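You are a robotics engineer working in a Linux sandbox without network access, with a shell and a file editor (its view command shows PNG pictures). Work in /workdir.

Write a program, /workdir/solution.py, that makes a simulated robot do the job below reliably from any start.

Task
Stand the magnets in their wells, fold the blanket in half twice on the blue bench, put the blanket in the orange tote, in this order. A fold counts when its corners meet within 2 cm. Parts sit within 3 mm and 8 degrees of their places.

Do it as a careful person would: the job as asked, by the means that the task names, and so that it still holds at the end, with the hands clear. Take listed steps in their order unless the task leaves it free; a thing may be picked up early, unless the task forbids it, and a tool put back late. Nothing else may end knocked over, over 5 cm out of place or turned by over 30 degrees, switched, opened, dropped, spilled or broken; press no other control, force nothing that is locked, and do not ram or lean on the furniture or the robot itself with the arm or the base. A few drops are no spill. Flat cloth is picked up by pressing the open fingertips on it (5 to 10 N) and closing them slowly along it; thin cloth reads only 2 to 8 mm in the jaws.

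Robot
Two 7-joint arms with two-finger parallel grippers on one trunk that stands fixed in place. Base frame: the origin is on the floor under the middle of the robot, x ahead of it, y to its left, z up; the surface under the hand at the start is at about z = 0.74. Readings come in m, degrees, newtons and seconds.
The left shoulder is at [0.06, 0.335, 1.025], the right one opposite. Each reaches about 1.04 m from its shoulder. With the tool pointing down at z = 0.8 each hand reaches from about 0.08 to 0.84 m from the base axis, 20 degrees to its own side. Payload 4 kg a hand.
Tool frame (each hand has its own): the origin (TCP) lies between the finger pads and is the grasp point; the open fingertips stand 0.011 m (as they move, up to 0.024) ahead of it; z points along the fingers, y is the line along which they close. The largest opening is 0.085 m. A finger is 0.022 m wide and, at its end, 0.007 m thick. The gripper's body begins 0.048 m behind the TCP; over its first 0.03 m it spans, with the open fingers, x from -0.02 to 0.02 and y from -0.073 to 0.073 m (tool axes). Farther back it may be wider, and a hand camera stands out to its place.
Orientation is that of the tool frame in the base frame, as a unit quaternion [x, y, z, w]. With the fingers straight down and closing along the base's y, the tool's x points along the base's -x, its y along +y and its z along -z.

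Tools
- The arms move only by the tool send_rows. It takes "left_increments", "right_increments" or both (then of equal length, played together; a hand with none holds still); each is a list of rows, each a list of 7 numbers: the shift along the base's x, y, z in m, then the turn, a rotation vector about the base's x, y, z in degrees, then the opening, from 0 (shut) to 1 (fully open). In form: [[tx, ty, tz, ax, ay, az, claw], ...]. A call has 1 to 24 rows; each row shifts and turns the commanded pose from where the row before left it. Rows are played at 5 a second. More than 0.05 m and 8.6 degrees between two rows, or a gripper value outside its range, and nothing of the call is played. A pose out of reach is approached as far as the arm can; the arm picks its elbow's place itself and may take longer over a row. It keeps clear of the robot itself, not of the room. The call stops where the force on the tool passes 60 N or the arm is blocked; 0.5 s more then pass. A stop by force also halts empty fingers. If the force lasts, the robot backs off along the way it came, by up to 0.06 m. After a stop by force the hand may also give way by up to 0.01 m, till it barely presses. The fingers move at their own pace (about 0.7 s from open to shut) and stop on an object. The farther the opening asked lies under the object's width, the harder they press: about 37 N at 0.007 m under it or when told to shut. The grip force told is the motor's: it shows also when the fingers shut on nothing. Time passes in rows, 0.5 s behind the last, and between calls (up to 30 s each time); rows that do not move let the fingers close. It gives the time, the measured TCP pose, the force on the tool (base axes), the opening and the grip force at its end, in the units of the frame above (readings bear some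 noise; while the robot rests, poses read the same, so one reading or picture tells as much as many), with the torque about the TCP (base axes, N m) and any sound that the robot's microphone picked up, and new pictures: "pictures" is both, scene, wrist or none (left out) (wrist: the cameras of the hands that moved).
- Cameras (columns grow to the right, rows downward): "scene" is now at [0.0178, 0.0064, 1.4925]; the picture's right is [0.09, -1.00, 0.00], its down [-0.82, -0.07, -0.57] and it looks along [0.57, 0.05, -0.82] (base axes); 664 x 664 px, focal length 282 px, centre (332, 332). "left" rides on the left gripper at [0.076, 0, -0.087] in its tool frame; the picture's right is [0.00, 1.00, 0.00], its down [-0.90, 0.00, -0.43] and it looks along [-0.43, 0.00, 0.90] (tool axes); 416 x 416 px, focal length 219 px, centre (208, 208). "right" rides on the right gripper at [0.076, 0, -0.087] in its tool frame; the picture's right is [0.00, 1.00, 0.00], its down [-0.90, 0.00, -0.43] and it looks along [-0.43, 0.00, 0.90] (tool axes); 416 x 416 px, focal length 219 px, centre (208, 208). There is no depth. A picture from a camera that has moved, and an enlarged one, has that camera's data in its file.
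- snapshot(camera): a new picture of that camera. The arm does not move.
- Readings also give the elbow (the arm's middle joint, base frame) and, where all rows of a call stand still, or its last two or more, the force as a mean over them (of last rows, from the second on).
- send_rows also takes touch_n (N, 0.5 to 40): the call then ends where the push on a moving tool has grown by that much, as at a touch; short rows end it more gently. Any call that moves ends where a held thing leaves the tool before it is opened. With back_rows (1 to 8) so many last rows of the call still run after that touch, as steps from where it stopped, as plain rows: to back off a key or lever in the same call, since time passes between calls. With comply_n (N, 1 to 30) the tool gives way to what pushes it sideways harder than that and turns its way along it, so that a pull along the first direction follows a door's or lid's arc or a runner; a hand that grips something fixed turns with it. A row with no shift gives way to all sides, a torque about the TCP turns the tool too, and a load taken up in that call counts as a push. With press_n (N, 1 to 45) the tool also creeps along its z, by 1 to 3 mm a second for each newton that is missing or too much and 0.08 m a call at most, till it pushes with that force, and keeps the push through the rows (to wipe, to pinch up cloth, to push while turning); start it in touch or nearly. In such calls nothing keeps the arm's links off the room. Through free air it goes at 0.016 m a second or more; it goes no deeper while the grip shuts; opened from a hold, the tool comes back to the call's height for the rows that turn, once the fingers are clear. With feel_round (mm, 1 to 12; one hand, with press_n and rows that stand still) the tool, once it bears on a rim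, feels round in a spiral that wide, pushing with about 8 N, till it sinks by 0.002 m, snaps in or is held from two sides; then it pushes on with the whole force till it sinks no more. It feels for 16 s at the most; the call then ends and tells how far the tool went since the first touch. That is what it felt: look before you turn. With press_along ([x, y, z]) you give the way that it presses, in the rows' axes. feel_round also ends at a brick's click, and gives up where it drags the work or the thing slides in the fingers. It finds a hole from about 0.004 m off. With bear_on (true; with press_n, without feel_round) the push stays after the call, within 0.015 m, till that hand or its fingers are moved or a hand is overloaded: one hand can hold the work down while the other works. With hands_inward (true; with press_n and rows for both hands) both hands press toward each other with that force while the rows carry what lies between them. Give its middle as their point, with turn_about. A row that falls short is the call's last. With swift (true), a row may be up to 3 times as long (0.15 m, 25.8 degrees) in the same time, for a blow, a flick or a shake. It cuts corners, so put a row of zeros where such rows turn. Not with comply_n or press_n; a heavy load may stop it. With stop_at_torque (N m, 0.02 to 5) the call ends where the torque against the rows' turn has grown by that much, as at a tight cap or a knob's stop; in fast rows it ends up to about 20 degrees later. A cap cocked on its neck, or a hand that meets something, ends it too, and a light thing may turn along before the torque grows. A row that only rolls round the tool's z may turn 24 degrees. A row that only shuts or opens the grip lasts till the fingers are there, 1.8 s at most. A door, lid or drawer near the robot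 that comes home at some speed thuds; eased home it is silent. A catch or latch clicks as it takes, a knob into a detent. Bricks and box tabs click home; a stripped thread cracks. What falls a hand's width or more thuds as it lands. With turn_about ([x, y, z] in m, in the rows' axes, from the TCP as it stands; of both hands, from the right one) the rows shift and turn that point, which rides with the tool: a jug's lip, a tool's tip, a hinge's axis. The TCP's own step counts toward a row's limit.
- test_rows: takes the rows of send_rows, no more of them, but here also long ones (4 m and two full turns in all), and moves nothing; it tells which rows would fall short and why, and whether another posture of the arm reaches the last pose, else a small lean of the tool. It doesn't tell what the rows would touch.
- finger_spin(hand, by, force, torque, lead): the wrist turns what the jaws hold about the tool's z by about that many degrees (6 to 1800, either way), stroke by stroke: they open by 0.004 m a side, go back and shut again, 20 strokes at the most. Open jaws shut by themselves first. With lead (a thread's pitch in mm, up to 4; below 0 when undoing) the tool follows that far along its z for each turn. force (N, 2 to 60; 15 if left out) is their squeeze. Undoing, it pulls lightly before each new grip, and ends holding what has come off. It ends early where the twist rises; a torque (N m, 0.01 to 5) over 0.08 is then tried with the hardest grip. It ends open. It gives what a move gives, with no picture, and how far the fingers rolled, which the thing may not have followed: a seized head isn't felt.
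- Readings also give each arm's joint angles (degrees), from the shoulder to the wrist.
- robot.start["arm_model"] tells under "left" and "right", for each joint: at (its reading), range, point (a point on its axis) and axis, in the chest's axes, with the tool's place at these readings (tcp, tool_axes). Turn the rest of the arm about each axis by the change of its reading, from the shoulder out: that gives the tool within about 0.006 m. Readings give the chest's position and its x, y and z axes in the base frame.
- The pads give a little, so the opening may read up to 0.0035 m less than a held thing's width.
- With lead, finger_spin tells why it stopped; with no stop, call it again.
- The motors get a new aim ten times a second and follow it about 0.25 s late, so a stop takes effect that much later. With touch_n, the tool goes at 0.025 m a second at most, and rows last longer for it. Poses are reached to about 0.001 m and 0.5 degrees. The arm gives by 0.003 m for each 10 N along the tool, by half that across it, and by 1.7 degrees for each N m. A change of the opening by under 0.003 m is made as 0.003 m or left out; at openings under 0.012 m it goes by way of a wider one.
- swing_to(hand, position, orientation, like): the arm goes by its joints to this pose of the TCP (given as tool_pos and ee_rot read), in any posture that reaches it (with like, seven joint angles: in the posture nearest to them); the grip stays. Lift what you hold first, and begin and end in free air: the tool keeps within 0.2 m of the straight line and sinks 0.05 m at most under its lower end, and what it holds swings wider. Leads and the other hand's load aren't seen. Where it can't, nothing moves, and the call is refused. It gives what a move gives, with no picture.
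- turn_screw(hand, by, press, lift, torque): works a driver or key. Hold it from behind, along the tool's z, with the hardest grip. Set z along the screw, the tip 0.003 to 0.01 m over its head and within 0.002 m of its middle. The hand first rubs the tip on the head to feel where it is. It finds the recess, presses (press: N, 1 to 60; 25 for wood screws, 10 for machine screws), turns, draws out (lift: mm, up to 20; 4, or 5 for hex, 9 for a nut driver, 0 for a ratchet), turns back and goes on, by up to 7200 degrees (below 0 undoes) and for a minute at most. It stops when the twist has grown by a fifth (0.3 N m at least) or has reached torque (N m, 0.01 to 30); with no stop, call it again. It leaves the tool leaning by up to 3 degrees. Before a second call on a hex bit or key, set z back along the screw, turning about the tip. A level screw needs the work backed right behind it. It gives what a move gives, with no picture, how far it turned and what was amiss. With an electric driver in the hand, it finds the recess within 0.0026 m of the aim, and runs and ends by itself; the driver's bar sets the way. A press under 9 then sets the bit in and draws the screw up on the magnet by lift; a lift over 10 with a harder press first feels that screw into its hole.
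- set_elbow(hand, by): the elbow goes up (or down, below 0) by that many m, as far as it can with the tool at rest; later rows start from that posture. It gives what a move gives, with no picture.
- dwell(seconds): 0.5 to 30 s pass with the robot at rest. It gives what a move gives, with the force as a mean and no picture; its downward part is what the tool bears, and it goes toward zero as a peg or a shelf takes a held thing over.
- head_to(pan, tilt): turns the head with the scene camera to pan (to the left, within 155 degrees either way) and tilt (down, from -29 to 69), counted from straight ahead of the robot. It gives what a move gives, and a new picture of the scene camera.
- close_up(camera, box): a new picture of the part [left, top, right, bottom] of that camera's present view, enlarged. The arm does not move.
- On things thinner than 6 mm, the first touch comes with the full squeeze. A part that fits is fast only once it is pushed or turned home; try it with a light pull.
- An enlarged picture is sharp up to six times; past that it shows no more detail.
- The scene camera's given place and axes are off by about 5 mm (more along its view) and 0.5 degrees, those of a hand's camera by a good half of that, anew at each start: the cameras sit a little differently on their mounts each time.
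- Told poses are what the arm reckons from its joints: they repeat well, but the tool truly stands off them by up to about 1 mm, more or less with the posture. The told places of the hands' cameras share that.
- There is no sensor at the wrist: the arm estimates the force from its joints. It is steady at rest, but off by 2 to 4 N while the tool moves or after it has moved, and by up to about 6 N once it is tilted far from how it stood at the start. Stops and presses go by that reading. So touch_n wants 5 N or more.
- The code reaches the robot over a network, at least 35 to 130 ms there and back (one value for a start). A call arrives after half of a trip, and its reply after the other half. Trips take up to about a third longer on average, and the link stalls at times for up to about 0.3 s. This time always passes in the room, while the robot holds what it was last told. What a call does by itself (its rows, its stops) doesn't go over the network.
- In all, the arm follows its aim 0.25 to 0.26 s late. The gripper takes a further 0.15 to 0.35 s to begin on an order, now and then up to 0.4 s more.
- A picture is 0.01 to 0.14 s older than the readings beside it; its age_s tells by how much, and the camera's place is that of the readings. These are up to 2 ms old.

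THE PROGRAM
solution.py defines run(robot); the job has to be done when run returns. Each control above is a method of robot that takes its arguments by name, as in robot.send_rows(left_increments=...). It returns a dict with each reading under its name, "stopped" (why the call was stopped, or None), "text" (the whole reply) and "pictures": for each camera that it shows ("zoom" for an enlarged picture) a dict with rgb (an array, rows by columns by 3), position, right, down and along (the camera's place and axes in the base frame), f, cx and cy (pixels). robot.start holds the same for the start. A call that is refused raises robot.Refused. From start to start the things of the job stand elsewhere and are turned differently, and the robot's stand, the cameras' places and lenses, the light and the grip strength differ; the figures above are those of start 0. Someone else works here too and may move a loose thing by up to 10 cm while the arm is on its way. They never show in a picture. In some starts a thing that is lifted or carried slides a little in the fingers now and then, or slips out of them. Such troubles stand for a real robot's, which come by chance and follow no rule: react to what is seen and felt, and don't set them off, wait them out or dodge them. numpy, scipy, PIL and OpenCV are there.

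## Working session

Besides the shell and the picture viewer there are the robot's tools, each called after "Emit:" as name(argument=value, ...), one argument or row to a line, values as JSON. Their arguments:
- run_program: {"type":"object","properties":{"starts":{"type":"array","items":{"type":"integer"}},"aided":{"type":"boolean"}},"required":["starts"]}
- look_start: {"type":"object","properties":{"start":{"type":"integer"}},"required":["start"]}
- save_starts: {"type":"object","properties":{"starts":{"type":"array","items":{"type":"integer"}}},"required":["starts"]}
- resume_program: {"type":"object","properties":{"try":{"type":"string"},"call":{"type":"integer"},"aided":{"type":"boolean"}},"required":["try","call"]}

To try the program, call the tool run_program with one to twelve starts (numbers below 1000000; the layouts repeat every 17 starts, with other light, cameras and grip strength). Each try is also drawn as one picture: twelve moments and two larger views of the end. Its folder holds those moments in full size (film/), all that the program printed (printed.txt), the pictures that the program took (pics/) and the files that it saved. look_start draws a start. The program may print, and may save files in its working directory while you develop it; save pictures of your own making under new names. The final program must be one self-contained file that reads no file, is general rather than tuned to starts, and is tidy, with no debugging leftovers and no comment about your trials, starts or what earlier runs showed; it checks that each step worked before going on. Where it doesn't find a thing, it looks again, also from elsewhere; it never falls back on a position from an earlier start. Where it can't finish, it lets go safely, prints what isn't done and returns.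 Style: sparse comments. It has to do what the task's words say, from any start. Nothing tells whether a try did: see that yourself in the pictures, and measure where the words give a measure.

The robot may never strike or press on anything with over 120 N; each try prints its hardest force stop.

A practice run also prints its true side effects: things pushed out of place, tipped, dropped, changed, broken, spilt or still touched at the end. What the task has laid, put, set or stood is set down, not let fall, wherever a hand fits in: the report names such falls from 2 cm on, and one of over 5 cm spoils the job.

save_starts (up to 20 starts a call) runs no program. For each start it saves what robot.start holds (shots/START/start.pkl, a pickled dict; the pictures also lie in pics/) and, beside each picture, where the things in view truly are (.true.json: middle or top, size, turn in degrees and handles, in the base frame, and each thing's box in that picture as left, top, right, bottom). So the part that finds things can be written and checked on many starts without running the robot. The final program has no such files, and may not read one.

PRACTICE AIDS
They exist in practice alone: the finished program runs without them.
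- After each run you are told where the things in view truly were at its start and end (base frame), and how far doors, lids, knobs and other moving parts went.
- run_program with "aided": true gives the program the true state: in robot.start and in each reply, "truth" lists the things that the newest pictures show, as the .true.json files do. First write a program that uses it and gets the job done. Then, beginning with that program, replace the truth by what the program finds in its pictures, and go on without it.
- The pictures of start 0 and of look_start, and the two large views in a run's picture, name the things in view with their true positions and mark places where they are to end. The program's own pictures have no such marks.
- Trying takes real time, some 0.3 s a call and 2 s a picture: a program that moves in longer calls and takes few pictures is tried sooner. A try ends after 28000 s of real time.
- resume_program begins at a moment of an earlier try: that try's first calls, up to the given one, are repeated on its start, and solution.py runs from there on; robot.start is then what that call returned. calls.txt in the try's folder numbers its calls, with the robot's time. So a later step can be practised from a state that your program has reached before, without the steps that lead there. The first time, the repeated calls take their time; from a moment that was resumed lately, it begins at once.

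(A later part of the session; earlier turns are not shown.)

```bash
cd /workdir && sed -n 1,420p dev/cloth.py
```

```text
# ---------------------------------------------------------------- the blanket: shapes

SHORT, LONG = 0.355, 0.475
SIZES = ((LONG, SHORT), (SHORT, LONG))
DIAGONAL, PACKET = math.hypot(SHORT, LONG), SHORT / 2 - 0.0035
JAWS, INSET = 0.058, 0.026
TWO_PLIES, FOUR_PLIES = 0.0014, 0.003
HEM, LET_GO = 0.03, 0.047
RIDGE = 0.02  # cloth in the fingers on each side of a gathered ridge
OVERHANG, DEPTH = 0.018, 0.023  # how a scooped corner lies in the fingers


def shortfall(opening):
    """How far the open fingertips stand behind the shut ones."""
    return 0.0134 * (opening / STROKE) ** 2.7


def trail(f, sign, length, taken):
    """Stations that draw a hanging piece out flat round a frame's origin; `taken` of its length is in the fingers."""
    hang = length - taken
    path = ((-0.07, hang + 0.025), (0.07, hang - 0.055), (hang - 0.011, LET_GO + 0.02), (hang - 0.007, LET_GO))
    return [f.shifted(sign * (a - length / 2), up) for a, up in path]


def haul(edge, hang, last=0.015):
    """Stations that lower a hanging piece before the bench's edge and draw it up over that."""
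    low = max(last, 0.03)
    return [edge.shifted(a, up) for a, up in ((-0.04, hang + 0.04), (-0.04, low + 0.01), (0.02, low), (hang + 0.03, last))]


def haul_flaps(edge):
    """The same for the two free corners that hang from the diagonal."""
    return [edge.shifted(a, up) for a, up in ((0.15, 0.33), (-0.06, 0.32), (-0.06, 0.11), (0.05, 0.1), (0.29, 0.09))]


def trail_tail(f, back=0.0):
    """Points on the way of a hand that trails the hanging blanket; its lowest end comes to lie farther back by `back`."""
    return [f(-0.12, 0, 0.62), f(0.13 - back / 2, 0, 0.43 - back / 2), f(0.38 - back / 2, 0, 0.27 - back / 2)]


def midline(corners):
    """The line that best mirrors each side's two corners onto each other, and the width across."""
    left, right = corners.mean(1)
    f = line(left, right)

    def misfit(x):
        g = Frame(f(x[0]), f.az + x[1])
        return [e for a, b in corners for e in ((a + b - 2 * g.origin) @ g.ahead, (a - b) @ g.left)]

    shift, turn = optimize.least_squares(misfit, [0, 0], x_scale=[0.001, 0.2], gtol=1e-14).x
    return Frame(f(shift), f.az + turn), norm(left - right)


def crossing(f, g):
    """Where the crosswise axes of two frames meet."""
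    return f(0, g.local(f.origin)[0] / -(f.left @ g.ahead))


class Outline:
    """The blanket as one picture shows it, laid onto the bench top."""
    CELL = 0.0015

    def __init__(self, view, bench, centre, radius=0.45, z=TOP + 0.002):
        cells = grid(at(centre, z), radius, self.CELL)
        warm, green = view.sample((view.r - view.b) / (view.r + view.b), cells), view.sample(view.g / view.r, cells, 1)
        sure = ndimage.binary_opening(view.sample(view.yellow(), cells) > 0.5, iterations=2)
        cloth = (warm > 0.06) & (green > 0.73) & ndimage.binary_dilation(sure, iterations=5) & (bench.read(bench.space, cells) > -0.03)
        ring = next(iter(rings(ndimage.binary_opening(cloth, np.ones((3, 3))))), None)
        if ring is None or cv2.contourArea(ring) * self.CELL ** 2 < 0.001:
            raise Setback('the blanket is not in view')
        self.view = view
        inside = filled(ring, cloth)
        self.inside = at(cells[inside], TOP)
        shading = view.sample(ndimage.gaussian_gradient_magnitude(np.log(view.r + view.g), 0.8), cells)
        inner = ndimage.binary_erosion(inside, iterations=6)
        self.relief = (np.clip(shading / np.median(shading[inside]) - 2, 0, 4) * inner)[inside]
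        self.rim = at(cells[ring[:, 1], ring[:, 0]], TOP)
        backdrop = ndimage.binary_dilation((warm < -0.04) | (green < 0.67), np.ones((3, 3)), 4)
        self.clear = self.rim[backdrop[ring[:, 1], ring[:, 0]]]
        self.centre = self.inside.mean(0)

    def lobe(self, point, radius=0.04):
        """The share of a disc round a rim point that is cloth, and the way into the cloth."""
        near = self.inside[norm(self.inside - point) < radius]
        return len(near) * self.CELL ** 2 / (math.pi * radius ** 2), unit(near.mean(0) - point)

    def corner(self, toward):
        """The corner that stands out most that way, and the ways along its two edges if it lies flat and square."""
        index = (self.rim @ toward).argmax()
        tip = self.rim[index]
        ring = np.roll(self.rim, -index, 0)
        a, b = line(ring[30], ring[4]), line(ring[-30], ring[-4])
        if abs(a.left @ b.left) < 0.35 and self.view.shows(tip) and norm(crossing(a, b) - tip) < 0.008:
            return crossing(a, b), [a.left, b.left]
        return tip, []

    def roughness(self, a, b):
        """How uneven the cloth looks along a stretch of its rim."""
        ahead, left = line(a, b).local(self.inside)
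        near = (abs(ahead) < 0.06) & (abs(left) < norm(a - b) / 2)
        return self.relief[near].mean() if near.any() else 4.0

    def edge(self, f, offsets, reach=0.04):
        """The straight edge near a frame's crosswise axis between two offsets, and how far the rim strays from it."""
        ahead, left = f.local(self.clear)
        near = (abs(ahead) < reach) & (left > min(offsets)) & (left < max(offsets))
        if near.sum() * self.CELL < 0.03:
            raise Setback('an edge of the blanket is not where it should be')
        fit = optimize.least_squares(lambda x: x[0] + x[1] * left[near] - ahead[near], [np.median(ahead[near]), 0],
                                     x_scale=[0.001, 0.01], loss='soft_l1', f_scale=0.001, gtol=1e-14)
        return Frame(f(fit.x[0]), f.az - math.degrees(fit.x[1])), np.percentile(abs(fit.fun), 90)

    def hems(self):
        """The straight stretches of rim that may be whole edges: a blemish, the ends, and the blanket's size from there."""
        ends = cv2.approxPolyDP(self.rim[:, :2].astype(np.float32), 0.012, True)[:, 0]
        ends = np.c_[ends, np.full(len(ends), TOP)]
        for (a, b), (length, width) in itertools.product(zip(ends, np.roll(ends, 1, 0)), SIZES):
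            if line(a, b).local(self.centre)[0] < 0:
                a, b = b, a
            f, lack = line(a, b), width - norm(a - b)
            if -0.025 < lack < 0.11 and length - 0.14 < f.local(self.rim)[0].max() < length + 0.06:
                try:
                    a, b = (self.edge(Frame(p, f.az), (0.01 * s, 0.08 * s), 0.015)[0].origin for p, s in ((a, -1), (b, 1)))
                except Setback:
                    continue
                rough = max(self.roughness(a, a - 0.08 * f.left), self.roughness(b, b + 0.08 * f.left))
                blunt = max(abs(self.lobe(p)[0] - 0.25) for p in (a, b))
                f, half = line(a, b), norm(a - b) / 2
                ahead, left = f.local(self.inside)
                inner = left[abs(ahead - HEM - 0.022) < 0.004]
                side_tuck = lack > 0.02 and np.ptp(left[ahead > length / 2]) < width - 0.02
                print('hem', width, round(lack, 3), round(rough, 2), round(blunt, 3), side_tuck, float(f.az), f.origin)
                if blunt < 0.2 and len(inner) and np.ptp(inner) > 0.2:
                    yield (max(lack, 0) / 0.02 + rough / 0.3 + blunt / 0.05 + 3.5 * (width > length) + 4 * side_tuck,
                           (f(0, min(half, inner.max() + 0.01)), f(0, max(-half, inner.min() - 0.01))), length, width)

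    def corners(self, az):
        """Where the four edges meet, by side (left, right) and end (ahead, behind), and how ragged the edges are."""
        centre, _, turn = cv2.minAreaRect(self.rim[:, :2].astype(np.float32))
        edges = []
        for quarter in (0, 180, 90, -90):
            f = Frame(np.r_[centre, TOP], az + wrap(4 * (turn - az)) / 4 + quarter)
            ahead, left = f.local(self.rim)
            edges.append(self.edge(f.shifted(ahead.max()), 0.75 * np.array([left.min(), left.max()])))
        frames, strays = zip(*edges)
        return np.array([[crossing(side, end) for end in frames[:2]] for side in frames[2:]]), np.array(strays)


# ---------------------------------------------------------------- the blanket: where to work

def on_edge(q, by=0.011):
    """A leaning pose, moved so that the low edges of the fingertips come toward where their middles were."""
    return moved(q, by * np.sign(q[..., 4:5]) * at(axes(q)[0], 0))


def dangling(hand, p):
    return easiest(hand, p, tilt=45, tilts=(-20, 40 + 90 * min(p[..., 2].max() - TOP, 0.55)))


class Flap:
    """The half that the second fold turns over; the frame stands at its side edge's far end and faces along that.

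    The holder lifts the far end, where the plies are joined, so that the scooper gets a finger under both.
    """

    def __init__(self, f, scooper, length=LONG / 2):
        self.f, self.length = f, length
        self.scooper, self.holder, self.sense = scooper, OTHER[scooper], -SIDE[scooper]
        self.inward = self.sense * f.left

    def __call__(self, ahead, inward, up=0.0):
        return self.f(ahead, self.sense * inward, up)

    def pose(self, ahead, inward, up, tilt, bank):
        return pose(self(ahead, inward, up), self.f.az, tilt, self.sense * bank)

    def grip(self, hand, ahead, inward):
        """The pose for gathering a ridge along the side edge, and its cost."""
        q, cost = easiest(hand, self(ahead, inward), self.f.az, 0, (-25, 35))
        return on_edge(q, 0.007), cost + (q[..., 4] / 30) ** 2

    def scoop(self, ahead, inward, up, tilt, roll, opening):
        """The scooper's pose with the tip of its lower finger at a place."""
        q = rolled(self.pose(ahead, inward, up, tilt, -50), roll * self.sense)
        _, y, z = axes(q)
        return moved(q, shortfall(opening) * z - self.sense * opening / 2 * y)

    def options(self, inwards, ups, slack, lean=40, banks=45):
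        """The holder's and the scooper's choices with the side edge at some distance inward."""
        return {self.holder: choices(self.holder, self(-0.012 - slack, inwards[0], ups[0]), self.f.az, 0, (-30, 40), roll=banks),
                self.scooper: choices(self.scooper, self(OVERHANG - self.length, inwards[1], ups[1]), self.f.az, 10,
                                      (0, lean), roll=banks)}

    def carrying(self, drag):
        """The way that lifts the side edge, drags the whole piece outward, and takes the edge half across."""
        for inward, up in ((0.045 - drag / 6, 0.06), (0.08 - drag / 2, 0.1), (0.095 - drag, 0.12)):
            yield self.options((inward + 0.03, inward), (up, up), 0.01)
        for inward, ups in ((0.155, (0.1, 0.1)), (0.185, (0.1, 0.1)), (0.215, (0.095, 0.1))):
            yield self.options((inward - drag, inward - drag), ups, 0.012)

    def landing(self):
        """The way on which the side edge comes down, a sheet's width inward, slanting so that it does not slide."""
        yield self.options((SHORT - 0.125, SHORT - 0.072 - DEPTH), (0.08, 0.085), 0.012)
        yield self.options((SHORT - 0.09, SHORT - 0.035 - DEPTH), (0.047, 0.05), 0.008, 20, 30)
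        for back, up in ((0.005, 0.022), (0.003, 0.012)):
            yield self.options((SHORT - 0.068, SHORT - back - DEPTH), (0.024, up), 0.002, 10, 15)

    def shifted(self, drag):
        return Flap(Frame(self(0, -drag), self.f.az), self.scooper, self.length)


class Layout:
    """Chooses places and hand poses that both arms reach with ease."""

    def __init__(self, bench):
        self.bench = bench
        self.tails = {h: self.plan_tail(h) for h in HANDS}
        self.flaps = self.plan_flaps()
        self.picker, self.rough = self.plan_long_lay()
        self.scooper = HANDS[int((bench.tote.origin - bench.middle) @ bench.front.left < 0)]

    def frames(self, footprint, turns, count=400):
        """Frames in which the points (ahead, left, margin) lie on free bench."""
        spots = self.bench.spots
        every = Frame(np.repeat(spots, len(turns), 0), np.tile(turns, len(spots)))
        lack = np.max([margin - self.bench.room(every(a, s)) for a, s, margin in footprint], 0)
        fitting = np.flatnonzero(lack <= max(np.sort(lack)[10], 0))
        near = norm(every.origin[fitting, :2]) < norm(every.origin[fitting, :2]).min() + 0.2
        return every[np.random.default_rng(0).permutation(fitting[near])[:count]]

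    def plan_tail(self, holder):
        """Where one hand trails the lowest end over the bench for the other."""
        taker = OTHER[holder]
        turns = self.bench.front.az + SIDE[holder] * np.arange(30, 151, 15)
        f = self.frames([(-0.12, 0, 0.09), (0.1, 0, 0.11), (0.3, 0, 0.08)], turns)
        track = [dangling(holder, p) for p in trail_tail(f)]
        cost = sum(c + self.hazard({holder: q, taker: resting(taker, self.bench.middle)}) for q, c in track)
        for a in (0, 0.17):
            q, c = choices(taker, f(a), f.az, 10, (-20, 40))
            cost += (c + self.hazard({taker: q, holder: track[-1][0][:, None]})).min(-1)
        return f[cost.argmin()]

    def plan_flaps(self):
        """Where at the bench's edge the blanket is drawn up when it hangs from its diagonal."""
        edge = self.bench.edge(0.23)
        cramped = sum(np.maximum(0.06 - self.bench.read(self.bench.clutter, edge(0.29, s * 0.27)), 0) for s in (-1, 1))
        return edge[(self.effort(self.abreast(haul_flaps(edge), DIAGONAL - 0.07)) + 60 * cramped).argmin()]

    def sheets(self, length, width):
        """Frames that face away from the robot, with room for the flat blanket."""
        turns = self.bench.front.az + np.arange(-120, 121, 7.5)
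        turns = turns[abs(wrap(turns - heading(self.bench.middle) / 2)) < 70]
        return self.frames([(a * length / 2, s * width / 2, 0.02) for s in (1, 0, -1) for a in (1.1, 0.3, -0.3, -1)], turns, 250)

    def plan_long_lay(self):
        """The hand that takes a flap, and where to lay the blanket so that the short edge on its side is within reach."""
        f = self.sheets(SHORT, LONG)
        laying = self.effort(self.abreast(trail(f, -1, SHORT, 0.04), LONG - 0.06, 60))
        plans = []
        for h in HANDS:
            side = Frame(f(0, SIDE[h] * (LONG / 2 - HEM)), f.az)
            cost = laying + 2 * np.minimum(*(self.astride(side.turned(turn), SHORT)[1] for turn in (90, -90)))
            plans.append((cost.min(), h, f[cost.argmin()]))
        print('rough', [(round(float(c), 1), h, float(f.az)) for c, h, f in plans])
        return min(plans, key=lambda plan: plan[0])[1:]

    def lays(self, length, width, taken):
        """The ways to draw the blanket out by an edge: forth or back, the stations, where it comes to lie, and a cost."""
        front, f = self.bench.edge(width / 2 + 0.02), self.sheets(length, width)
        ways = [(sign, trail(f, sign, length, taken), f, 2) for sign in (1, -1)]
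        ways.append((1, haul(front, length - taken, LET_GO), front.shifted(0.03 + length / 2), 0))
        for sign, stations, f, bias in ways:
            folding = np.min([self.astride(f.turned(turn), SHORT)[1] for turn in ((0,) if length > width else (90, -90))], 0)
            yield sign, stations, f, bias + 2 * folding + self.bench.crowding(f.box(length, width))

    def plan_short_lay(self, span):
        """The stations and the place for the blanket when it hangs from a short edge."""
        plans = []
        for _, stations, f, cost in self.lays(LONG, SHORT, 0.04):
            cost = cost + self.effort(self.abreast(stations, span, 60))
            best = cost.argmin()
            plans.append((cost[best], [g[best] for g in stations], f[best]))
        print('short', [round(float(plan[0]), 1) for plan in plans])
        return min(plans, key=lambda plan: plan[0])[1:]

    def plan_spread(self, ends, length, width):
        """For drawing the blanket out by a hem: the cost, the grips, the stations, and where it comes to lie."""
        hem, span = line(*ends).shifted(HEM), norm(ends[0] - ends[1])
        plans = []
        for sign, stations, f, cost in self.lays(length, width, HEM + RIDGE):
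            start = hem.turned(90 + 90 * sign)
            grips, pinching = self.astride(start, span)
            cost = cost + 2 * pinching + self.effort(self.track(start, grips, stations))
            best = cost.argmin()
            plans.append((cost[best], grips, [g[best] for g in stations], f[best].box(length + 0.06, width + 0.06)))
        print('spreading', [round(float(plan[0]), 1) for plan in plans])
        return min(plans, key=lambda plan: plan[0])

    def hazard(self, poses):
        """A cost for hands that come near each other or the things on the bench."""
        low = sum(np.maximum(0.01 - self.bench.headroom(balls(h, poses[h])[..., 1:8, :], RADII[1:8]), 0) for h in HANDS)
        gap = clearance(poses)
        return (np.maximum(0.06 - gap, 0) / 0.04) ** 2 + (np.maximum(0.015 - gap, 0) / 0.004) ** 2 + (low / 0.01) ** 2

    def pair(self, options):
        """The best of both hands' choices taken together, and its cost."""
        (a, left), (b, right) = (options[h] for h in HANDS)
        cost = left[..., :, None] + right[..., None, :] + self.hazard({'left': a[..., :, None, :], 'right': b[..., None, :, :]})
        cost = cost.reshape(left.shape[:-1] + (-1,))
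        i, j = np.divmod(cost.argmin(-1), right.shape[-1])
        return {'left': pick(a, i), 'right': pick(b, j)}, cost.min(-1)

    def effort(self, track):
        """A quick estimate of a track's cost."""
        return sum(sum(c.min(-1) for _, c in options.values())
                   + np.minimum(self.hazard({h: pick(q, c.argmin(-1)) for h, (q, c) in options.items()}), 1)
                   for options in track)

    def astride(self, f, width):
        """The best poses for pinching the two ends of a crease, and their cost."""
        turns, leans = np.repeat([-90, 90], 7), np.tile(np.arange(-20, 41, 10), 2)
        q = {h: pose(f(0, SIDE[h] * (width / 2 - INSET))[..., None, :], f.az[..., None] + turns, leans) for h in HANDS}
        return self.pair({h: (q[h], strain(h, q[h]) + ((leans - 5) / 60) ** 2) for h in HANDS})

    def abreast(self, stations, width, turn=30):
        """Both hands' choices at each station, side by side and turned toward each other."""
        for g in stations:
            up = g.origin[..., 2].max() - TOP
            yield {h: choices(h, g(0, SIDE[h] * width / 2), g.az - SIDE[h] * turn, 100 * up - 15, (-40, 55 + 90 * up), 45)
                   for h in HANDS}

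    def track(self, start, grips, stations):
        """Both hands' choices on the way that lifts a pinched line and takes it through the stations."""
        width = norm(grips['left'][:3] - grips['right'][:3])
        first = stations[0]
        lift = [Frame(at(start.origin + s * (first.origin - start.origin), TOP + r * (first.origin[..., 2] - TOP + 0.02)),
                      start.az + s * wrap(first.az - start.az)) for s, r in ((0.05, 0.5), (0.2, 1), (0.6, 1))]
        for g in lift + stations:
            up = g.origin[..., 2].max() - TOP
            options = {h: choices(h, g(0, SIDE[h] * width / 2), q[3] + g.az - start.az, q[4], (-20, 40 + 100 * up),
                                  roll=45 if up < 0.035 else 60) for h, q in grips.items()}
            yield {h: (q, cost + ((q[..., 4] - grips[h][4]) / 50) ** 2) for h, (q, cost) in options.items()}

    def plan_drag(self, flap):
        """How far to drag the piece toward the tote before the flap is turned over, and the cost."""
        drags = np.arange(0, 0.31, 0.025)
        costs = [drag + sum(c.min(-1) for options in (*list(flap.carrying(drag))[2::3], *flap.shifted(drag).landing())
                            for _, c in options.values())
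                 + (np.maximum(0.06 - self.bench.room(flap(-LONG / 4, SHORT / 2 - drag)), 0) / 0.02) ** 2 for drag in drags]
        return drags[np.argmin(costs, 0)], np.min(costs, 0)

    def plan_half(self, start):
        """The stations that draw the first fold up over the bench's edge, and where the piece comes to lie."""
        edge, plans = self.bench.edge(SHORT / 2 + 0.02), []
        for margin in np.arange(0.03, 0.2, 0.03):
            stations, f = haul(edge, LONG / 2 - RIDGE + margin - 0.03), edge.shifted(margin + LONG / 4)
            flap = Flap(Frame(f(LONG / 4, SIDE[self.scooper] * SHORT / 2), f.az), self.scooper)
            parts = (self.effort(self.track(start, self.astride(start, SHORT)[0], stations)), norm(edge.origin - start.origin), 3 * margin,
                     self.bench.crowding(f.box(LONG / 2, SHORT)), 2 * flap.grip(flap.holder, -0.009, 0.035)[1], self.plan_drag(flap)[1],
                     (np.maximum(0.15 - self.bench.tote.outside(flap(-0.17, 0)), 0) / 0.01) ** 2,
                     sum(2 * strain(self.scooper, flap.scoop(a, 0, 0.015, 10, 10, 0.04)) for a in (-0.1, -0.22)))
            cost = sum(parts)
            best = cost.argmin()
            plans.append((cost[best], [g[best] for g in stations], f[best], [round(float(np.broadcast_to(p, cost.shape)[best]), 1) for p in parts]))
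        print('half', min(plans, key=lambda plan: plan[0])[3])
        return min(plans, key=lambda plan: plan[0])[1:3]


# ---------------------------------------------------------------- the blanket: handling

class Blanket:
    def __init__(self, arms, bench, bed):
        self.arms, self.bench, self.layout = arms, bench, Layout(bench)
        self.bed = bed
        self.drawn, self.free_corner = np.zeros(3), None
        self.expect(bench.heap)

    def place(self):
        """The middle of the tote's large compartment."""
        return self.bench.tote.shifted(self.bed, FLOOR)

    def expect(self, centre, size=0.4):
        """Notes where to look for the blanket next."""
        self.whereabouts = Frame(at(centre, TOP), self.bench.front.az).box(size, size)

    def check_hold(self, *hands):
        if not all(self.arms.holds(h) for h in hands or HANDS):
            raise Setback('the blanket slipped out')

    def stroke(self, hands, first, last, drift, force):
        """Presses the fingertips on the cloth and changes their opening; the hands go by drift meanwhile."""
        arms, count = self.arms, round(abs(first - last) / 0.006)
        widths = np.linspace(first, last, count + 1)
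        shifts = drift / count - 0.6 * np.diff(shortfall(widths))[:, None] * UP
        press = dict(press_n=force, press_along=[0, 0, -1])
        for _ in range(3):
            arms.play({h: [[0] * 6 + [first / STROKE]] * 4 for h in hands}, **press)
            if all(arms.now[h + '_ft_force'][2] > force - 3 for h in hands):
                break
        arms.play({h: np.c_[shifts, np.zeros((count, 3)), widths[1:] / STROKE] for h in hands}, **press)
        arms.claw.update(dict.fromkeys(hands, last / STROKE))
        print('pinch', [(arms.gap(h), arms.now[h + '_ft_force'][2]) for h in hands])

    def gather(self, poses, wide, narrow=0.012, drift=np.zeros(3)):
        """Sets the open fingertips on the cloth and draws them together along it."""
        self.arms.claw.update(dict.fromkeys(poses, wide / STROKE))
        self.arms.glide({h: [moved(q, (up + 0.00018 * abs(q[4])) * UP) for up in (0.04, 0.006 - shortfall(wide))]
                         for h, q in poses.items()})
        self.stroke(poses, wide, narrow, drift, 8)

    def lift(self, *hands, least=TWO_PLIES):
        """Shuts the fingers and, if they pinch enough, lifts that off the bench; tells whether it came along."""
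        self.arms.claw.update(dict.fromkeys(hands, 0))
        self.drawn = np.zeros(3)
        for rows, gap in (([[0, 0, 0.002, 0, 0, 0, 0]] + [[0] * 7] * 4, least), ([[0, 0, 0.012, 0, 0, 0, 0]] * 2, TWO_PLIES)):
            self.arms.play({h: rows for h in hands})
            print('lifted', [(self.arms.gap(h), self.arms.now[h + '_grasp_force']) for h in hands])
            if min(map(self.arms.gap, hands)) < gap:
```

```bash
cd /workdir && sed -n 420,909p dev/cloth.py | cut -c1-200 | head -330
```

```text
            if min(map(self.arms.gap, hands)) < gap:
                return False
        return True

    def pinch(self, hand, q, opening):
        self.gather({hand: q}, opening)
        return self.lift(hand)

    def beside(self, hand, q, cost):
        """The best of a hand's choices, with the other hand where it is."""
        cost = cost + self.layout.hazard({hand: q, OTHER[hand]: self.arms.pose(OTHER[hand])})
        return q.reshape(-1, 6)[cost.argmin()]

    def carry(self, station, width, turn=30):
        """Lifts both hands a little and brings them side by side."""
        goals = self.layout.pair(next(self.layout.abreast([station], width, turn)))[0]
        self.arms.glide({h: [in_reach(h, moved(self.arms.pose(h), 0.08 * UP)), goals[h]] for h in HANDS})
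        self.check_hold()

    def follow(self, track):
        """Lets the hanging piece come to rest, and lays it down through the last three stations."""
        track = [self.layout.pair(options)[0] for options in track]
        for part, step, rest in ((track[:-3], 0.04, 3), (track[-3:], 0.028, 0)):
            self.arms.glide({h: [p[h] for p in part] for h in HANDS}, step=step, rest=rest)
            print('follow', [self.arms.gap(h) for h in HANDS])
            self.check_hold()

    def sweep_off(self, hands, ahead, opening=0.026, rise=0.0):
        """Opens the fingers and brushes the gathered cloth down ahead of them."""
        arms = self.arms
        arms.grip(hands, opening)
        steps = ((0.006 + rise) * UP + ahead / 3, (0.008 + rise) * UP + ahead, 0.08 * UP + ahead)
        with contextlib.suppress(Setback):
            arms.glide({h: [in_reach(h, moved(arms.pose(h), d)) for d in steps] for h in hands}, step=0.02, close=True,
                       openings=dict.fromkeys(hands, max(opening, 0.026)))

    def span(self):
        return norm(self.arms.tip('left') - self.arms.tip('right'))

    def stretch(self, most):
        """Draws the hands apart until the cloth is taut; gives the span."""
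        arms = self.arms
        along = unit(arms.tip('left') - arms.tip('right'))
        for _ in range(3):
            more = max(most - self.span(), 0.004) / 2 * along
            reply = arms.glide({h: [moved(arms.pose(h), SIDE[h] * more)] for h in HANDS}, step=0.01, ease=False, touch_n=7)
            if not reply['stopped'] or np.subtract(reply['right_ft_force'], reply['left_ft_force']) @ along > 4:
                break
        print('stretch', self.span())
        self.check_hold()
        return self.span()

    def let_go(self):
        self.arms.grip(HANDS, 0.078)
        self.arms.rise(*HANDS, z=TOP + 0.1)

    def put_down(self):
        """Sets whatever is held aloft down on the free bench, and opens the hands."""
        arms, f = self.arms, self.layout.flaps.shifted(0.25)
        holders = [h for h in HANDS if arms.holds(h)]
        if any(arms.tip(h)[2] > TOP + 0.1 for h in holders):
            self.expect(f.origin, 0.5)
            with contextlib.suppress(Setback):
                if len(holders) == 2:
                    for up in (0.4, 0.06):
                        self.carry(f.shifted(0, up), min(self.span(), 0.3))
                else:
                    hand, = holders
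                    arms.withdraw(OTHER[hand])
                    arms.go(hand, *(dangling(hand, at(p, TOP + up))[0]
                                    for p, up in ((arms.tip(hand), 0.55), (f.origin, 0.55), (f.origin, 0.06))))
        self.let_go()

    # From the heap to the flat sheet

    def take_any(self, outline, extra):
        """Pinches the heap at its most pointed end, or a folded piece at its free corners."""
        rim = outline.rim[::8]
        lobes = [outline.lobe(p) for p in rim]
        spots = rim + (0.03 + 1.5 * extra) * np.array([inward for _, inward in lobes])
        hand = nearer(outline.centre)
        q, cost = easiest(hand, spots, swing=30)
        cost += 3 * np.array([share for share, _ in lobes]) - 2 * norm(rim - outline.centre)
        cost += (self.bench.read(self.bench.space, q) < 0.04) + 3 * (abs(self.bench.tote.outside(q)) < 0.05)
        if self.free_corner is not None:
            cost += 10 * apart(rim, self.free_corner)
            self.free_corner = None
        self.arms.reach({hand: in_reach(hand, moved(q[cost.argmin()], 0.12 * UP))})
        if not self.pinch(hand, q[cost.argmin()], JAWS + extra):
            raise Setback('could not pick up the blanket')
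        return hand

    def peek(self, hand, f, length, width):
        """The outline in a part of the bench, as the free hand sees it."""
        self.arms.claw[hand] = 1.0
        self.arms.rise(hand, z=TOP + 0.1)
        view = self.arms.view_from(hand, self.beside(hand, *sightings(hand, f.box(length, width))))
        return Outline(view, self.bench, f.origin, 0.3)

    def end_grip(self, hand, point, az, swing):
        """A pose with the low edges of the fingertips astride a point, facing along a line either way."""
        return on_edge(self.beside(hand, *choices(hand, np.tile(point, (2, 1)), az + np.array([0, 180]), 10, (-20, 40), swing)))

    def take_tail(self, holder):
        """Lets the blanket hang, trails its lowest end over the bench, and pinches that with the other hand."""
        arms, taker, f = self.arms, OTHER[holder], self.layout.tails[holder]
        back, extra, trailed = 0, 0, False
        for _ in range(4):
            if not trailed:
                arms.withdraw(taker)
                top, *rest = (dangling(holder, p)[0] for p in trail_tail(f, back))
                arms.go(holder, in_reach(holder, dangling(holder, at(arms.tip(holder), top[2]))[0]), top, rest=3)
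                self.expect(f(0.1), 0.5)
                self.check_hold(holder)
                arms.go(holder, *rest, step=0.035)
            self.check_hold(holder)
            outline = self.peek(taker, f.shifted(0.08), 0.36, 0.22)
            tip, edges = outline.corner(-f.ahead)
            inward = unit(sum(edges)) if edges else outline.lobe(tip)[1]
            q = self.end_grip(taker, tip + (0.031 + extra) * inward, heading(inward), 30)
            print('tail', f.local(tip), heading(inward) - f.az, bool(edges), strain(taker, q), q[3:])
            trailed = strain(taker, q) < 2
            if not trailed:
                back = np.clip(back + f.local(tip)[0] - 0.08, 0, 0.24)
            elif self.pinch(taker, q, 0.044 + extra):
                return
            else:
                extra += 0.008
        raise Setback('could not pinch the trailing end')

    def holds_diagonal(self):
        self.carry(self.layout.flaps.shifted(0.22, 0.22), min(self.span(), 0.42))
        return self.stretch(DIAGONAL) > DIAGONAL - 0.105

    def take_flap(self):
        """Lays the two free corners on the bench and changes one hand over to one; tells whether that worked."""
        arms, f, picker = self.arms, self.layout.flaps, self.layout.picker
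        self.follow(self.layout.abreast(haul_flaps(f), self.span() - 0.02))
        self.expect(f(0.2), 0.5)
        arms.grip([picker], STROKE)
        kept = at(arms.tip(OTHER[picker]), TOP)
        for extra in (0, 0.004, 0.008):
            outline = self.peek(picker, Frame(f(0.12, SIDE[picker] * 0.04), f.az), 0.26, 0.36)
            corners = [outline.corner(way(f.az + 180 - SIDE[picker] * turn)) for turn in (30, 15, 45, 0, -25)]
            print('flap', [(np.round(f.local(tip), 3), bool(edges), round(apart(tip, kept), 3)) for tip, edges in corners])
            corners = [(tip, edges) for tip, edges in corners if edges and f.local(tip)[0] < 0.2]
            if not corners:
                break
            tip, edges = max(corners, key=lambda corner: apart(corner[0], kept))
            across, along = sorted(edges, key=lambda edge: edge @ (kept - tip))
            q = self.end_grip(picker, tip + (HEM + extra) * across + (INSET + extra) * along, heading(along), 15)
            if strain(picker, q) < 3 and self.pinch(picker, q, 0.044 + extra):
                return True
        return False

    def shed_flap(self):
        """Lifts the new corner steeply over the old one, so that the other flap slides off the edge between them."""
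        high = self.layout.picker
        low = OTHER[high]
        foot, length = self.arms.tip(low), self.span() + 0.02
        out = unit(at(self.arms.tip(high) - foot, 0))
        goals, cost = self.layout.pair({low: choices(low, foot, heading(out), 35, (0, 50), 90),
                                        high: choices(high, foot + length * (0.35 * out + 0.94 * UP), None, 40, (0, 70), 45)})
        print('shed', cost, goals)
        with contextlib.suppress(Setback):
            self.arms.glide({low: [self.arms.pose(low), goals[low]], high: [moved(self.arms.pose(high), 0.06 * UP), goals[high]]}, rest=2)
        print('follow', [self.arms.gap(h) for h in HANDS])

    def holds_edge(self):
        self.shed_flap()
        self.carry(self.layout.rough.shifted(0, 0.4), min(self.span(), SHORT - 0.11), 60)
        return SHORT - 0.115 < self.stretch(LONG - 0.025) < LONG - 0.032

    def lay_down(self, stations, whereabouts):
        """Lets go of the edge that was drawn through some stations."""
        self.drawn = unit(at(stations[-1].origin - stations[0].origin, 0))
        self.whereabouts = whereabouts
        self.let_go()

    def lay_by_edge(self):
        span, f = self.span() - 0.012, self.layout.rough
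        if span > SHORT - 0.03:
            middle = Frame(f(0, SIDE[self.layout.picker] * (LONG - 0.1 - span) / 2), f.az)
            stations, size = trail(middle, -1, SHORT, 0.04), (SHORT, LONG)
        else:
            (stations, f), size = self.layout.plan_short_lay(span), (LONG, SHORT)
        self.follow(self.layout.abreast(stations, span, 60))
        self.lay_down(stations, f.box(*np.add(size, 0.06)))

    def lay_roughly(self, holder):
        """Goes hand over hand by the lowest end to two opposite corners, then to an edge, and lays the blanket down."""
        for _ in range(10):
            try:
                self.take_tail(holder)
                holder = OTHER[holder]
                if self.holds_diagonal():
                    holder = self.layout.picker
                    if self.take_flap() and self.holds_edge():
                        return self.lay_by_edge()
            except Setback as setback:
                print('SETBACK', setback, self.arms.now['time'])
                if not any(map(self.arms.holds, HANDS)):
                    raise
            holder = holder if self.arms.holds(holder) else OTHER[holder]
        raise Setback('could not get hold of an edge')

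    def spread(self, grips, stations, whereabouts):
        """Takes the blanket by an edge and draws it out flat."""
        self.arms.reach({h: moved(q, 0.07 * UP) for h, q in grips.items()})
        self.gather(grips, 0.044)
        self.take_along(stations)
        self.lay_down(stations, whereabouts)

    def find(self):
        """The outline of the whole blanket."""
        for size in (0.5, 0.6, 0.6):
            try:
                outline = self.inspect(self.whereabouts)
            except Setback:
                self.expect(survey_bench(self.arms, self.bench.tote).heap, size)
                continue
            centre, sides, turn = cv2.minAreaRect(outline.rim[:, :2].astype(np.float32))
            hidden = (~outline.view.unscreened(outline.rim)).mean()
            print('found', hidden, sides)
            self.whereabouts = Frame(np.r_[centre, TOP], turn).box(*(np.array(sides) + 0.06 + 0.3 * hidden))
            if hidden < 0.1 + 2 * (size - 0.5):
                return outline
        raise Setback('got no clear view of the blanket')

    def flat_corners(self, outline):
        """The corners, those of the surer end first, if the blanket lies flat; else None.

        The end that trailed last is sure. The other may then be tucked in, for it drops open when it hangs.
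        """
        _, sides, turn = cv2.minAreaRect(outline.rim[:, :2].astype(np.float32))
        f = Frame(np.tile(outline.centre, (2, 1)), turn + 90 * (sides[0] < sides[1]) + np.array([0, 180]))
        if abs(np.sort(sides) - (SHORT, LONG)).max() > 0.065:
            return None
        corners, strays = outline.corners(f.az[self.layout.astride(f, SHORT)[1].argmin()])
        trailed = abs(f.ahead[0] @ self.drawn) > 0.8
        doubts = corners[0] @ self.drawn if trailed else [outline.roughness(*corners[:, end]) for end in (0, 1)]
        corners = corners[:, np.argsort(doubts)]
        lengths, widths = norm(corners[:, 0] - corners[:, 1]) - LONG, norm(corners[0] - corners[1]) - SHORT
        blunt = norm(outline.rim - corners[..., None, :]).min(-1) * outline.view.unscreened(corners)
        print('size', 1000 * lengths, 1000 * widths, 1000 * strays, 1000 * blunt.ravel(), [outline.roughness(*corners[:, end]) for end in (0, 1)], corners[..., :2].ravel())
        if (lengths.max() > 0.015 or lengths.min() < (-0.065 if trailed else -0.012) or (abs(widths) > (0.012, 0.025)).any()
                or blunt[:, 0].max() > 0.009 or strays[2:].max() > 0.005):
            return None
        corners[:, 1] = corners[:, 0] + LONG * unit(corners[:, 1] - corners[:, 0])
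        return corners

    def spreads(self, outline):
        """Plans for drawing the blanket out again, best first; not by the edge that was held last, which may hide a tuck."""
        plans = [(blemish, self.layout.plan_spread(ends, *size)) for blemish, ends, *size in outline.hems()
                 if line(*ends).ahead @ self.drawn > -0.7]
        return [plan[1:] for _, plan in sorted(plans, key=lambda p: p[0] + p[1][0] / 15) if plan[0] < 40]

    def unfold(self, afresh):
        """Works on the blanket, by how it looks, until it lies flat; gives its corners."""
        spreads = failures = 0
        for round_ in range(20):
            try:
                outline = self.find()
                with contextlib.suppress(Setback):
                    corners = self.flat_corners(outline)
                    if corners is not None and round_ >= afresh:
                        return corners
                plans = self.spreads(outline) if spreads < 5 else []
                if len(plans) > failures // 2:
                    spreads += 1
                    self.spread(*plans[failures // 2])
                    print('STAGE spread', self.arms.now['time'])
                else:
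                    spreads = 0
                    self.lay_roughly(self.take_any(outline, 0.008 * (failures % 3)))
                    print('STAGE rough', self.arms.now['time'])
                failures = 0
            except Setback as setback:
                print('SETBACK', setback, self.arms.now['time'])
                failures += 1
                self.put_down()
        raise Setback('could not lay the blanket flat')

    # Folding

    def inspect(self, points, z=TOP + 0.002):
        return Outline(self.arms.overlook(points), self.bench, points.mean(0), z=z)

    def measure(self, f, length, width, z=TOP + 0.002):
        """The corners of the piece, which must lie flat and be of the given size."""
        self.whereabouts = f.box(length + 0.08, width + 0.08)
        self.free_corner = f(-length / 2, -SIDE[self.layout.scooper] * width / 2)
        corners, strays = self.inspect(self.whereabouts, z).corners(f.az)
        lengths, widths = norm(corners[:, 0] - corners[:, 1]) - length, norm(corners[0] - corners[1]) - width
        print('size', 1000 * lengths, 1000 * widths, 1000 * strays, corners[..., :2].ravel())
        if max(abs(lengths).max(), abs(widths).max()) > 0.03:
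            raise Setback('the blanket does not lie as it should')
        return corners

    def refine(self, corners):
        """Corrects each side's corners by how the hand over that side sees the surer end."""
        f, width = midline(corners)
        options = {h: choices(h, q[:3] + 0.2 * UP, q[3], q[4], (-20, 40)) for h, q in self.layout.astride(f, width)[0].items()}
        reply = self.arms.reach(self.layout.pair(options)[0], 'wrist')
        for h, side in zip(HANDS, corners):
            with contextlib.suppress(Setback):
                outline = Outline(self.arms.look(h, reply), self.bench, f.origin, 0.35)
                shift = outline.edge(Frame(side[0], f.az), -SIDE[h] * np.array([0.02, 0.11]), 0.015)[0].origin - side[0]
                print('refine', h, round(1000 * shift @ f.ahead, 1))
                side += shift

    def take_along(self, stations):
        """Lifts the pinched line, so that the plies hang together, and lays them down through the stations."""
        grips = {h: self.arms.pose(h) for h in HANDS}
        if not self.lift(*HANDS):
            raise Setback('could not pinch the crease')
        self.follow(self.layout.track(line(*(at(grips[h][:3], TOP) for h in HANDS)), grips, stations))

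    def fold_once(self, corners):
        """Folds the long way, by the crease; gives the place of the folded piece."""
        with contextlib.suppress(Setback):
            self.refine(corners)
        f, width = midline(corners)
        grips = self.layout.astride(f, width)[0]
        stations, half = self.layout.plan_half(f)
        if max(apart(self.arms.tip(h), grips[h][:3]) for h in HANDS) > 0.05:
            self.arms.reach({h: moved(q, 0.07 * UP) for h, q in grips.items()})
        self.gather(grips, 0.042)
        self.take_along(stations)
        self.sweep_off(HANDS, 0.03 * half.ahead)
```

```bash
cd /workdir && sed -n 750,909p dev/cloth.py; ls runs/089_start53/pics | tail -40
```

```text
        return half

    def take_side(self, flap):
        """Lifts the crease's end with one hand, and slides the other along the raised side edge to the loose corners."""
        arms, holder, scooper = self.arms, flap.holder, flap.scooper
        grip = flap.grip(holder, -0.009, 0.035)[0]
        low, raised, eased, out = (flap.pose(*p, grip[4] / 2 + lean, bank) for *p, lean, bank in (
            (-0.022, 0.055, 0.06, 15, 10), (-0.05, 0.052, 0.1, 25, 20), (-0.036, 0.052, 0.075, 18, 20), (-0.028, 0.052, 0.04, 12, 15)))
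        watch = flap.pose(-flap.length - 0.02, -0.02, 0.11, 10, -25)
        arms.reach({holder: moved(grip, 0.07 * UP), scooper: watch})
        self.gather({holder: grip}, 0.062, drift=0.022 * flap.inward)
        if not self.lift(holder):
            raise Setback('could not pinch the crease')
        arms.go(holder, low, raised, step=0.02, close=True)
        corner = Outline(arms.look(scooper), self.bench, flap(-flap.length, 0), 0.1).corner(-flap.f.ahead - flap.inward)[0]
        ahead, inward = (corner - flap.f.origin) @ flap.f.ahead, (corner - flap.f.origin) @ flap.inward
        print('found', corner, ahead + flap.length, inward)
        if max(abs(ahead + flap.length), abs(inward)) > 0.04:
            raise Setback('lost sight of the loose corners')
        *beside, under = (flap.scoop(-0.105, *p, 12, 40, 0.06) for p in ((-0.06, 0.08), (-0.04, 0.036), (-0.03, 0.016), (0.03, 0.014)))
        arms.go(scooper, *beside, step=0.03, openings={scooper: 0.06}, close=True)
        if arms.go(scooper, under, step=0.012, close=True, touch_n=10)['stopped']:
            raise Setback('the finger did not get under the edge')
        along = dict(step=0.012, ease=False, close=True)
        arms.glide({holder: [eased], scooper: [flap.scoop(-0.15, 0.025, 0.016, 10, 25, 0.045)]}, openings={scooper: 0.045}, **along)
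        end = (ahead + OVERHANG - 0.006, inward + DEPTH + 0.007, 0.014, 5, 0)
        arms.glide({holder: [out], scooper: [flap.scoop(*end, 0.025)]}, openings={scooper: 0.025}, **along)
        arms.go(scooper, flap.scoop(*end, 0), step=0.005, ease=False, rest=3, openings={scooper: 0}, close=True)
        print('pinch', arms.gap(holder), arms.gap(scooper), arms.tip(scooper))
        if min(map(arms.gap, HANDS)) < TWO_PLIES:
            raise Setback('did not get both corners')

    def brush(self, hand, along, aside=np.zeros(3)):
        """Opens the fingers, and wipes what they held flat with the one behind it."""
        q = self.arms.pose(hand)
        lean = np.r_[0, 0, 0.0004, 0, 0, axes(q)[1] @ unit(along)]
        low = at(q, TOP + 0.01 + 0.00018 * abs(q[4]))
        with contextlib.suppress(Setback):
            self.arms.go(hand, moved(q, 0.02 * unit(along)) + 3 * lean, step=0.005, ease=False, openings={hand: 0.04}, close=True)
        with contextlib.suppress(Setback):
            self.arms.go(hand, moved(low, 0.55 * along + aside / 3) + 6 * lean, moved(low, along + aside) + 10 * lean,
                         moved(low, along + aside + 0.04 * UP) + 15 * lean, step=0.015, ease=False, close=True)

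    def leave(self, flap):
        """Lets the edge go where it was."""
        arms = self.arms
        arms.grip([flap.scooper], 0.04)
        arms.go(flap.scooper, *(moved(arms.pose(flap.scooper), up * UP - 0.06 * flap.inward) for up in (0.03, 0.14)), close=True)
        if arms.holds(flap.holder):
            arms.go(flap.holder, flap.pose(-0.02, 0.045, 0.02, arms.pose(flap.holder)[4] / 2, 0), step=0.02)
            self.sweep_off([flap.holder], -0.05 * flap.inward, 0.03)
        arms.rise(flap.holder)

    def through(self, track, **options):
        track = [self.layout.pair(choice)[0] for choice in track]
        reply = self.arms.glide({h: [p[h] for p in track] for h in HANDS}, close=True, **options)
        print('follow', [self.arms.gap(h) for h in HANDS])
        self.check_hold()
        return reply

    def turn_over(self, flap):
        """Carries the side edge across and sets it on the other, as the hands' cameras show that; gives the packet's place."""
        arms, drag = self.arms, self.layout.plan_drag(flap)[0]
        self.whereabouts = Frame(flap(-LONG / 4, SHORT / 2 - drag / 2), flap.f.az).box(0.35, 0.45 + drag)
        reply = self.through(flap.carrying(drag), step=0.025, pictures='wrist')
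        far, near = (Outline(arms.look(h, reply), self.bench, flap(-0.1, SHORT - drag), 0.25).corner(flap.inward + s * flap.f.ahead)[0]
                     for h, s in ((flap.holder, 1), (flap.scooper, -1)))
        print('found', far, near, norm(far - near) - flap.length, drag)
        if abs(norm(far - near) - flap.length) > 0.02:
            raise Setback('lost sight of the lower corners')
        flap = Flap(Frame(far, heading(far - near)), flap.scooper, norm(far - near)).shifted(SHORT)
        self.through(flap.landing(), step=0.02)
        self.sweep_off([flap.holder], 0.09 * flap.inward, 0.012, -0.008)
        self.brush(flap.scooper, (0.034 + DEPTH) * flap.inward, (0.003 - OVERHANG) * flap.f.ahead)
        arms.rise(*HANDS, z=TOP + 0.12)
        return Frame(flap(-flap.length / 2, 0.75 * SHORT), flap.f.az)

    def edge_of(self, corners):
        far, near = corners[HANDS.index(self.layout.scooper)]
        return Flap(Frame(far, heading(far - near)), self.layout.scooper, norm(far - near))

    def fold_again(self, half):
        """Turns the half on the tote's side over onto the other; gives the packet's place."""
        for _ in range(3):
            flap = self.edge_of(self.measure(half, LONG / 2, SHORT))
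            try:
                self.take_side(flap)
            except Setback as setback:
                print('SETBACK', setback, self.arms.now['time'])
                self.leave(flap)
            else:
                return self.turn_over(flap)
        raise Setback('could not take up the side edge')

    def check_packet(self, f, z=TOP + 0.002):
        """The corners of the twice folded blanket, which must meet."""
        corners = self.measure(f, LONG / 2, PACKET, z)
        return corners

    def take_packet(self, flap):
        """Lifts the last crease by its far end, and takes its middle between the scooper's fingers."""
        arms, holder, scooper = self.arms, flap.holder, flap.scooper
        grip = flap.grip(holder, -0.014, 0.039)[0]
        raised, eased = (flap.pose(*p, grip[4] / 2 + lean, 15) for *p, lean in ((-0.028, 0.072, 0.07, 20), (-0.012, 0.06, 0.05, 15)))
        above, *under = (flap.scoop(-0.115, *p, 10, 20, 0.06) for p in ((-0.06, 0.12), (-0.03, 0.04), (-0.005, 0.014), (0.05, 0.013)))
        arms.reach({holder: moved(grip, 0.07 * UP), scooper: above})
        self.gather({holder: grip}, 0.062, 0.016, 0.02 * flap.inward)
        if not self.lift(holder):
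            raise Setback('could not pinch the folded blanket')
        arms.glide({holder: [raised], scooper: [above]}, step=0.02, openings={scooper: 0.06}, close=True, pictures='both')
        arms.go(scooper, *under, step=0.02, close=True, pictures='both')
        held = flap.pose(-flap.length / 2, 0.05, 0.03, 10, -50)
        arms.glide({holder: [eased], scooper: [held]}, step=0.006, ease=False, rest=4, openings={scooper: 0}, close=True, pictures='both')
        print('pinch', arms.gap(holder), arms.gap(scooper), arms.tip(scooper))
        if arms.gap(scooper) < FOUR_PLIES:
            raise Setback('could not take up the folded blanket')
        arms.grip([holder], 0.06)
        arms.go(holder, moved(eased, 0.1 * UP), arms.rest_pose(holder), close=True, pictures='both')

    def put_away(self, packet):
        """Draws the packet by its crease over the tote's rim."""
        arms, hand = self.arms, self.layout.scooper
        self.bench.tote = survey_tote(arms, self.bench.tote)[0]
        for _ in range(3):
            flap = self.edge_of(self.check_packet(packet))
            try:
                self.take_packet(flap)
                break
            except Setback as setback:
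                print('SETBACK', setback, self.arms.now['time'])
                self.leave(flap)
        self.check_hold(hand)
        place = self.place()
        bed = Flap(Frame(place(0, SIDE[hand] * PACKET / 2), place.az), hand)
        self.whereabouts = Frame((packet.origin + place.origin) / 2, packet.az).box(0.4, 0.55)
        arms.go(hand, flap.pose(-flap.length / 2, 0.03, 0.075, 10, -45), *(bed.pose(0, *p, 10, bank) for *p, bank in (
            (0.24, 0.075, -45), (0.14, 0.075, -45), (0.08, 0.05, -42), (0.06, 0.022, -38))), step=0.02, pictures='both')
        print('follow', [self.arms.gap(h) for h in HANDS])
        self.check_hold(hand)
        arms.go(hand, bed.pose(0, 0.052, 0.026, 10, -35), step=0.003, ease=False, openings={hand: 0.04})
        arms.go(hand, bed.pose(0, 0.02, 0.05, 10, -30), bed.pose(0, 0, 0.12, 10, -10), step=0.015)
        self.check_packet(place, TOP + FLOOR + 0.002)

    def fold_and_store(self):
        """Folds the blanket and lays it in the tote, starting over when a step fails."""
        for attempt in range(5):
            corners = self.unfold(attempt > 0)
            print('STAGE flat', self.arms.now['time'])
            try:
                half = self.fold_once(corners)
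                print('STAGE half', self.arms.now['time'])
                packet = self.fold_again(half)
                print('STAGE quarter', self.arms.now['time'])
                self.put_away(packet)
                print('STAGE done', self.arms.now['time'])
                return
            except Setback as setback:
                print('SETBACK', setback, self.arms.now['time'])
                self.put_down()
        raise Setback('the folds did not come out right')
121_zoom.json
121_zoom.png
122_right.json
122_right.png
123_left.json
123_left.png
123_right.json
123_right.png
131_left.json
131_left.png
131_right.json
131_right.png
131_scene.json
131_scene.png
132_right.json
132_right.png
132_scene.json
132_scene.png
133_left.json
133_left.png
133_right.json
133_right.png
133_scene.json
133_scene.png
135_left.json
135_left.png
135_scene.json
135_scene.png
136_right.json
136_right.png
136_scene.json
136_scene.png
143_right.json
143_right.png
144_right.json
144_right.png
144_scene.json
144_scene.png
145_zoom.json
145_zoom.png
```

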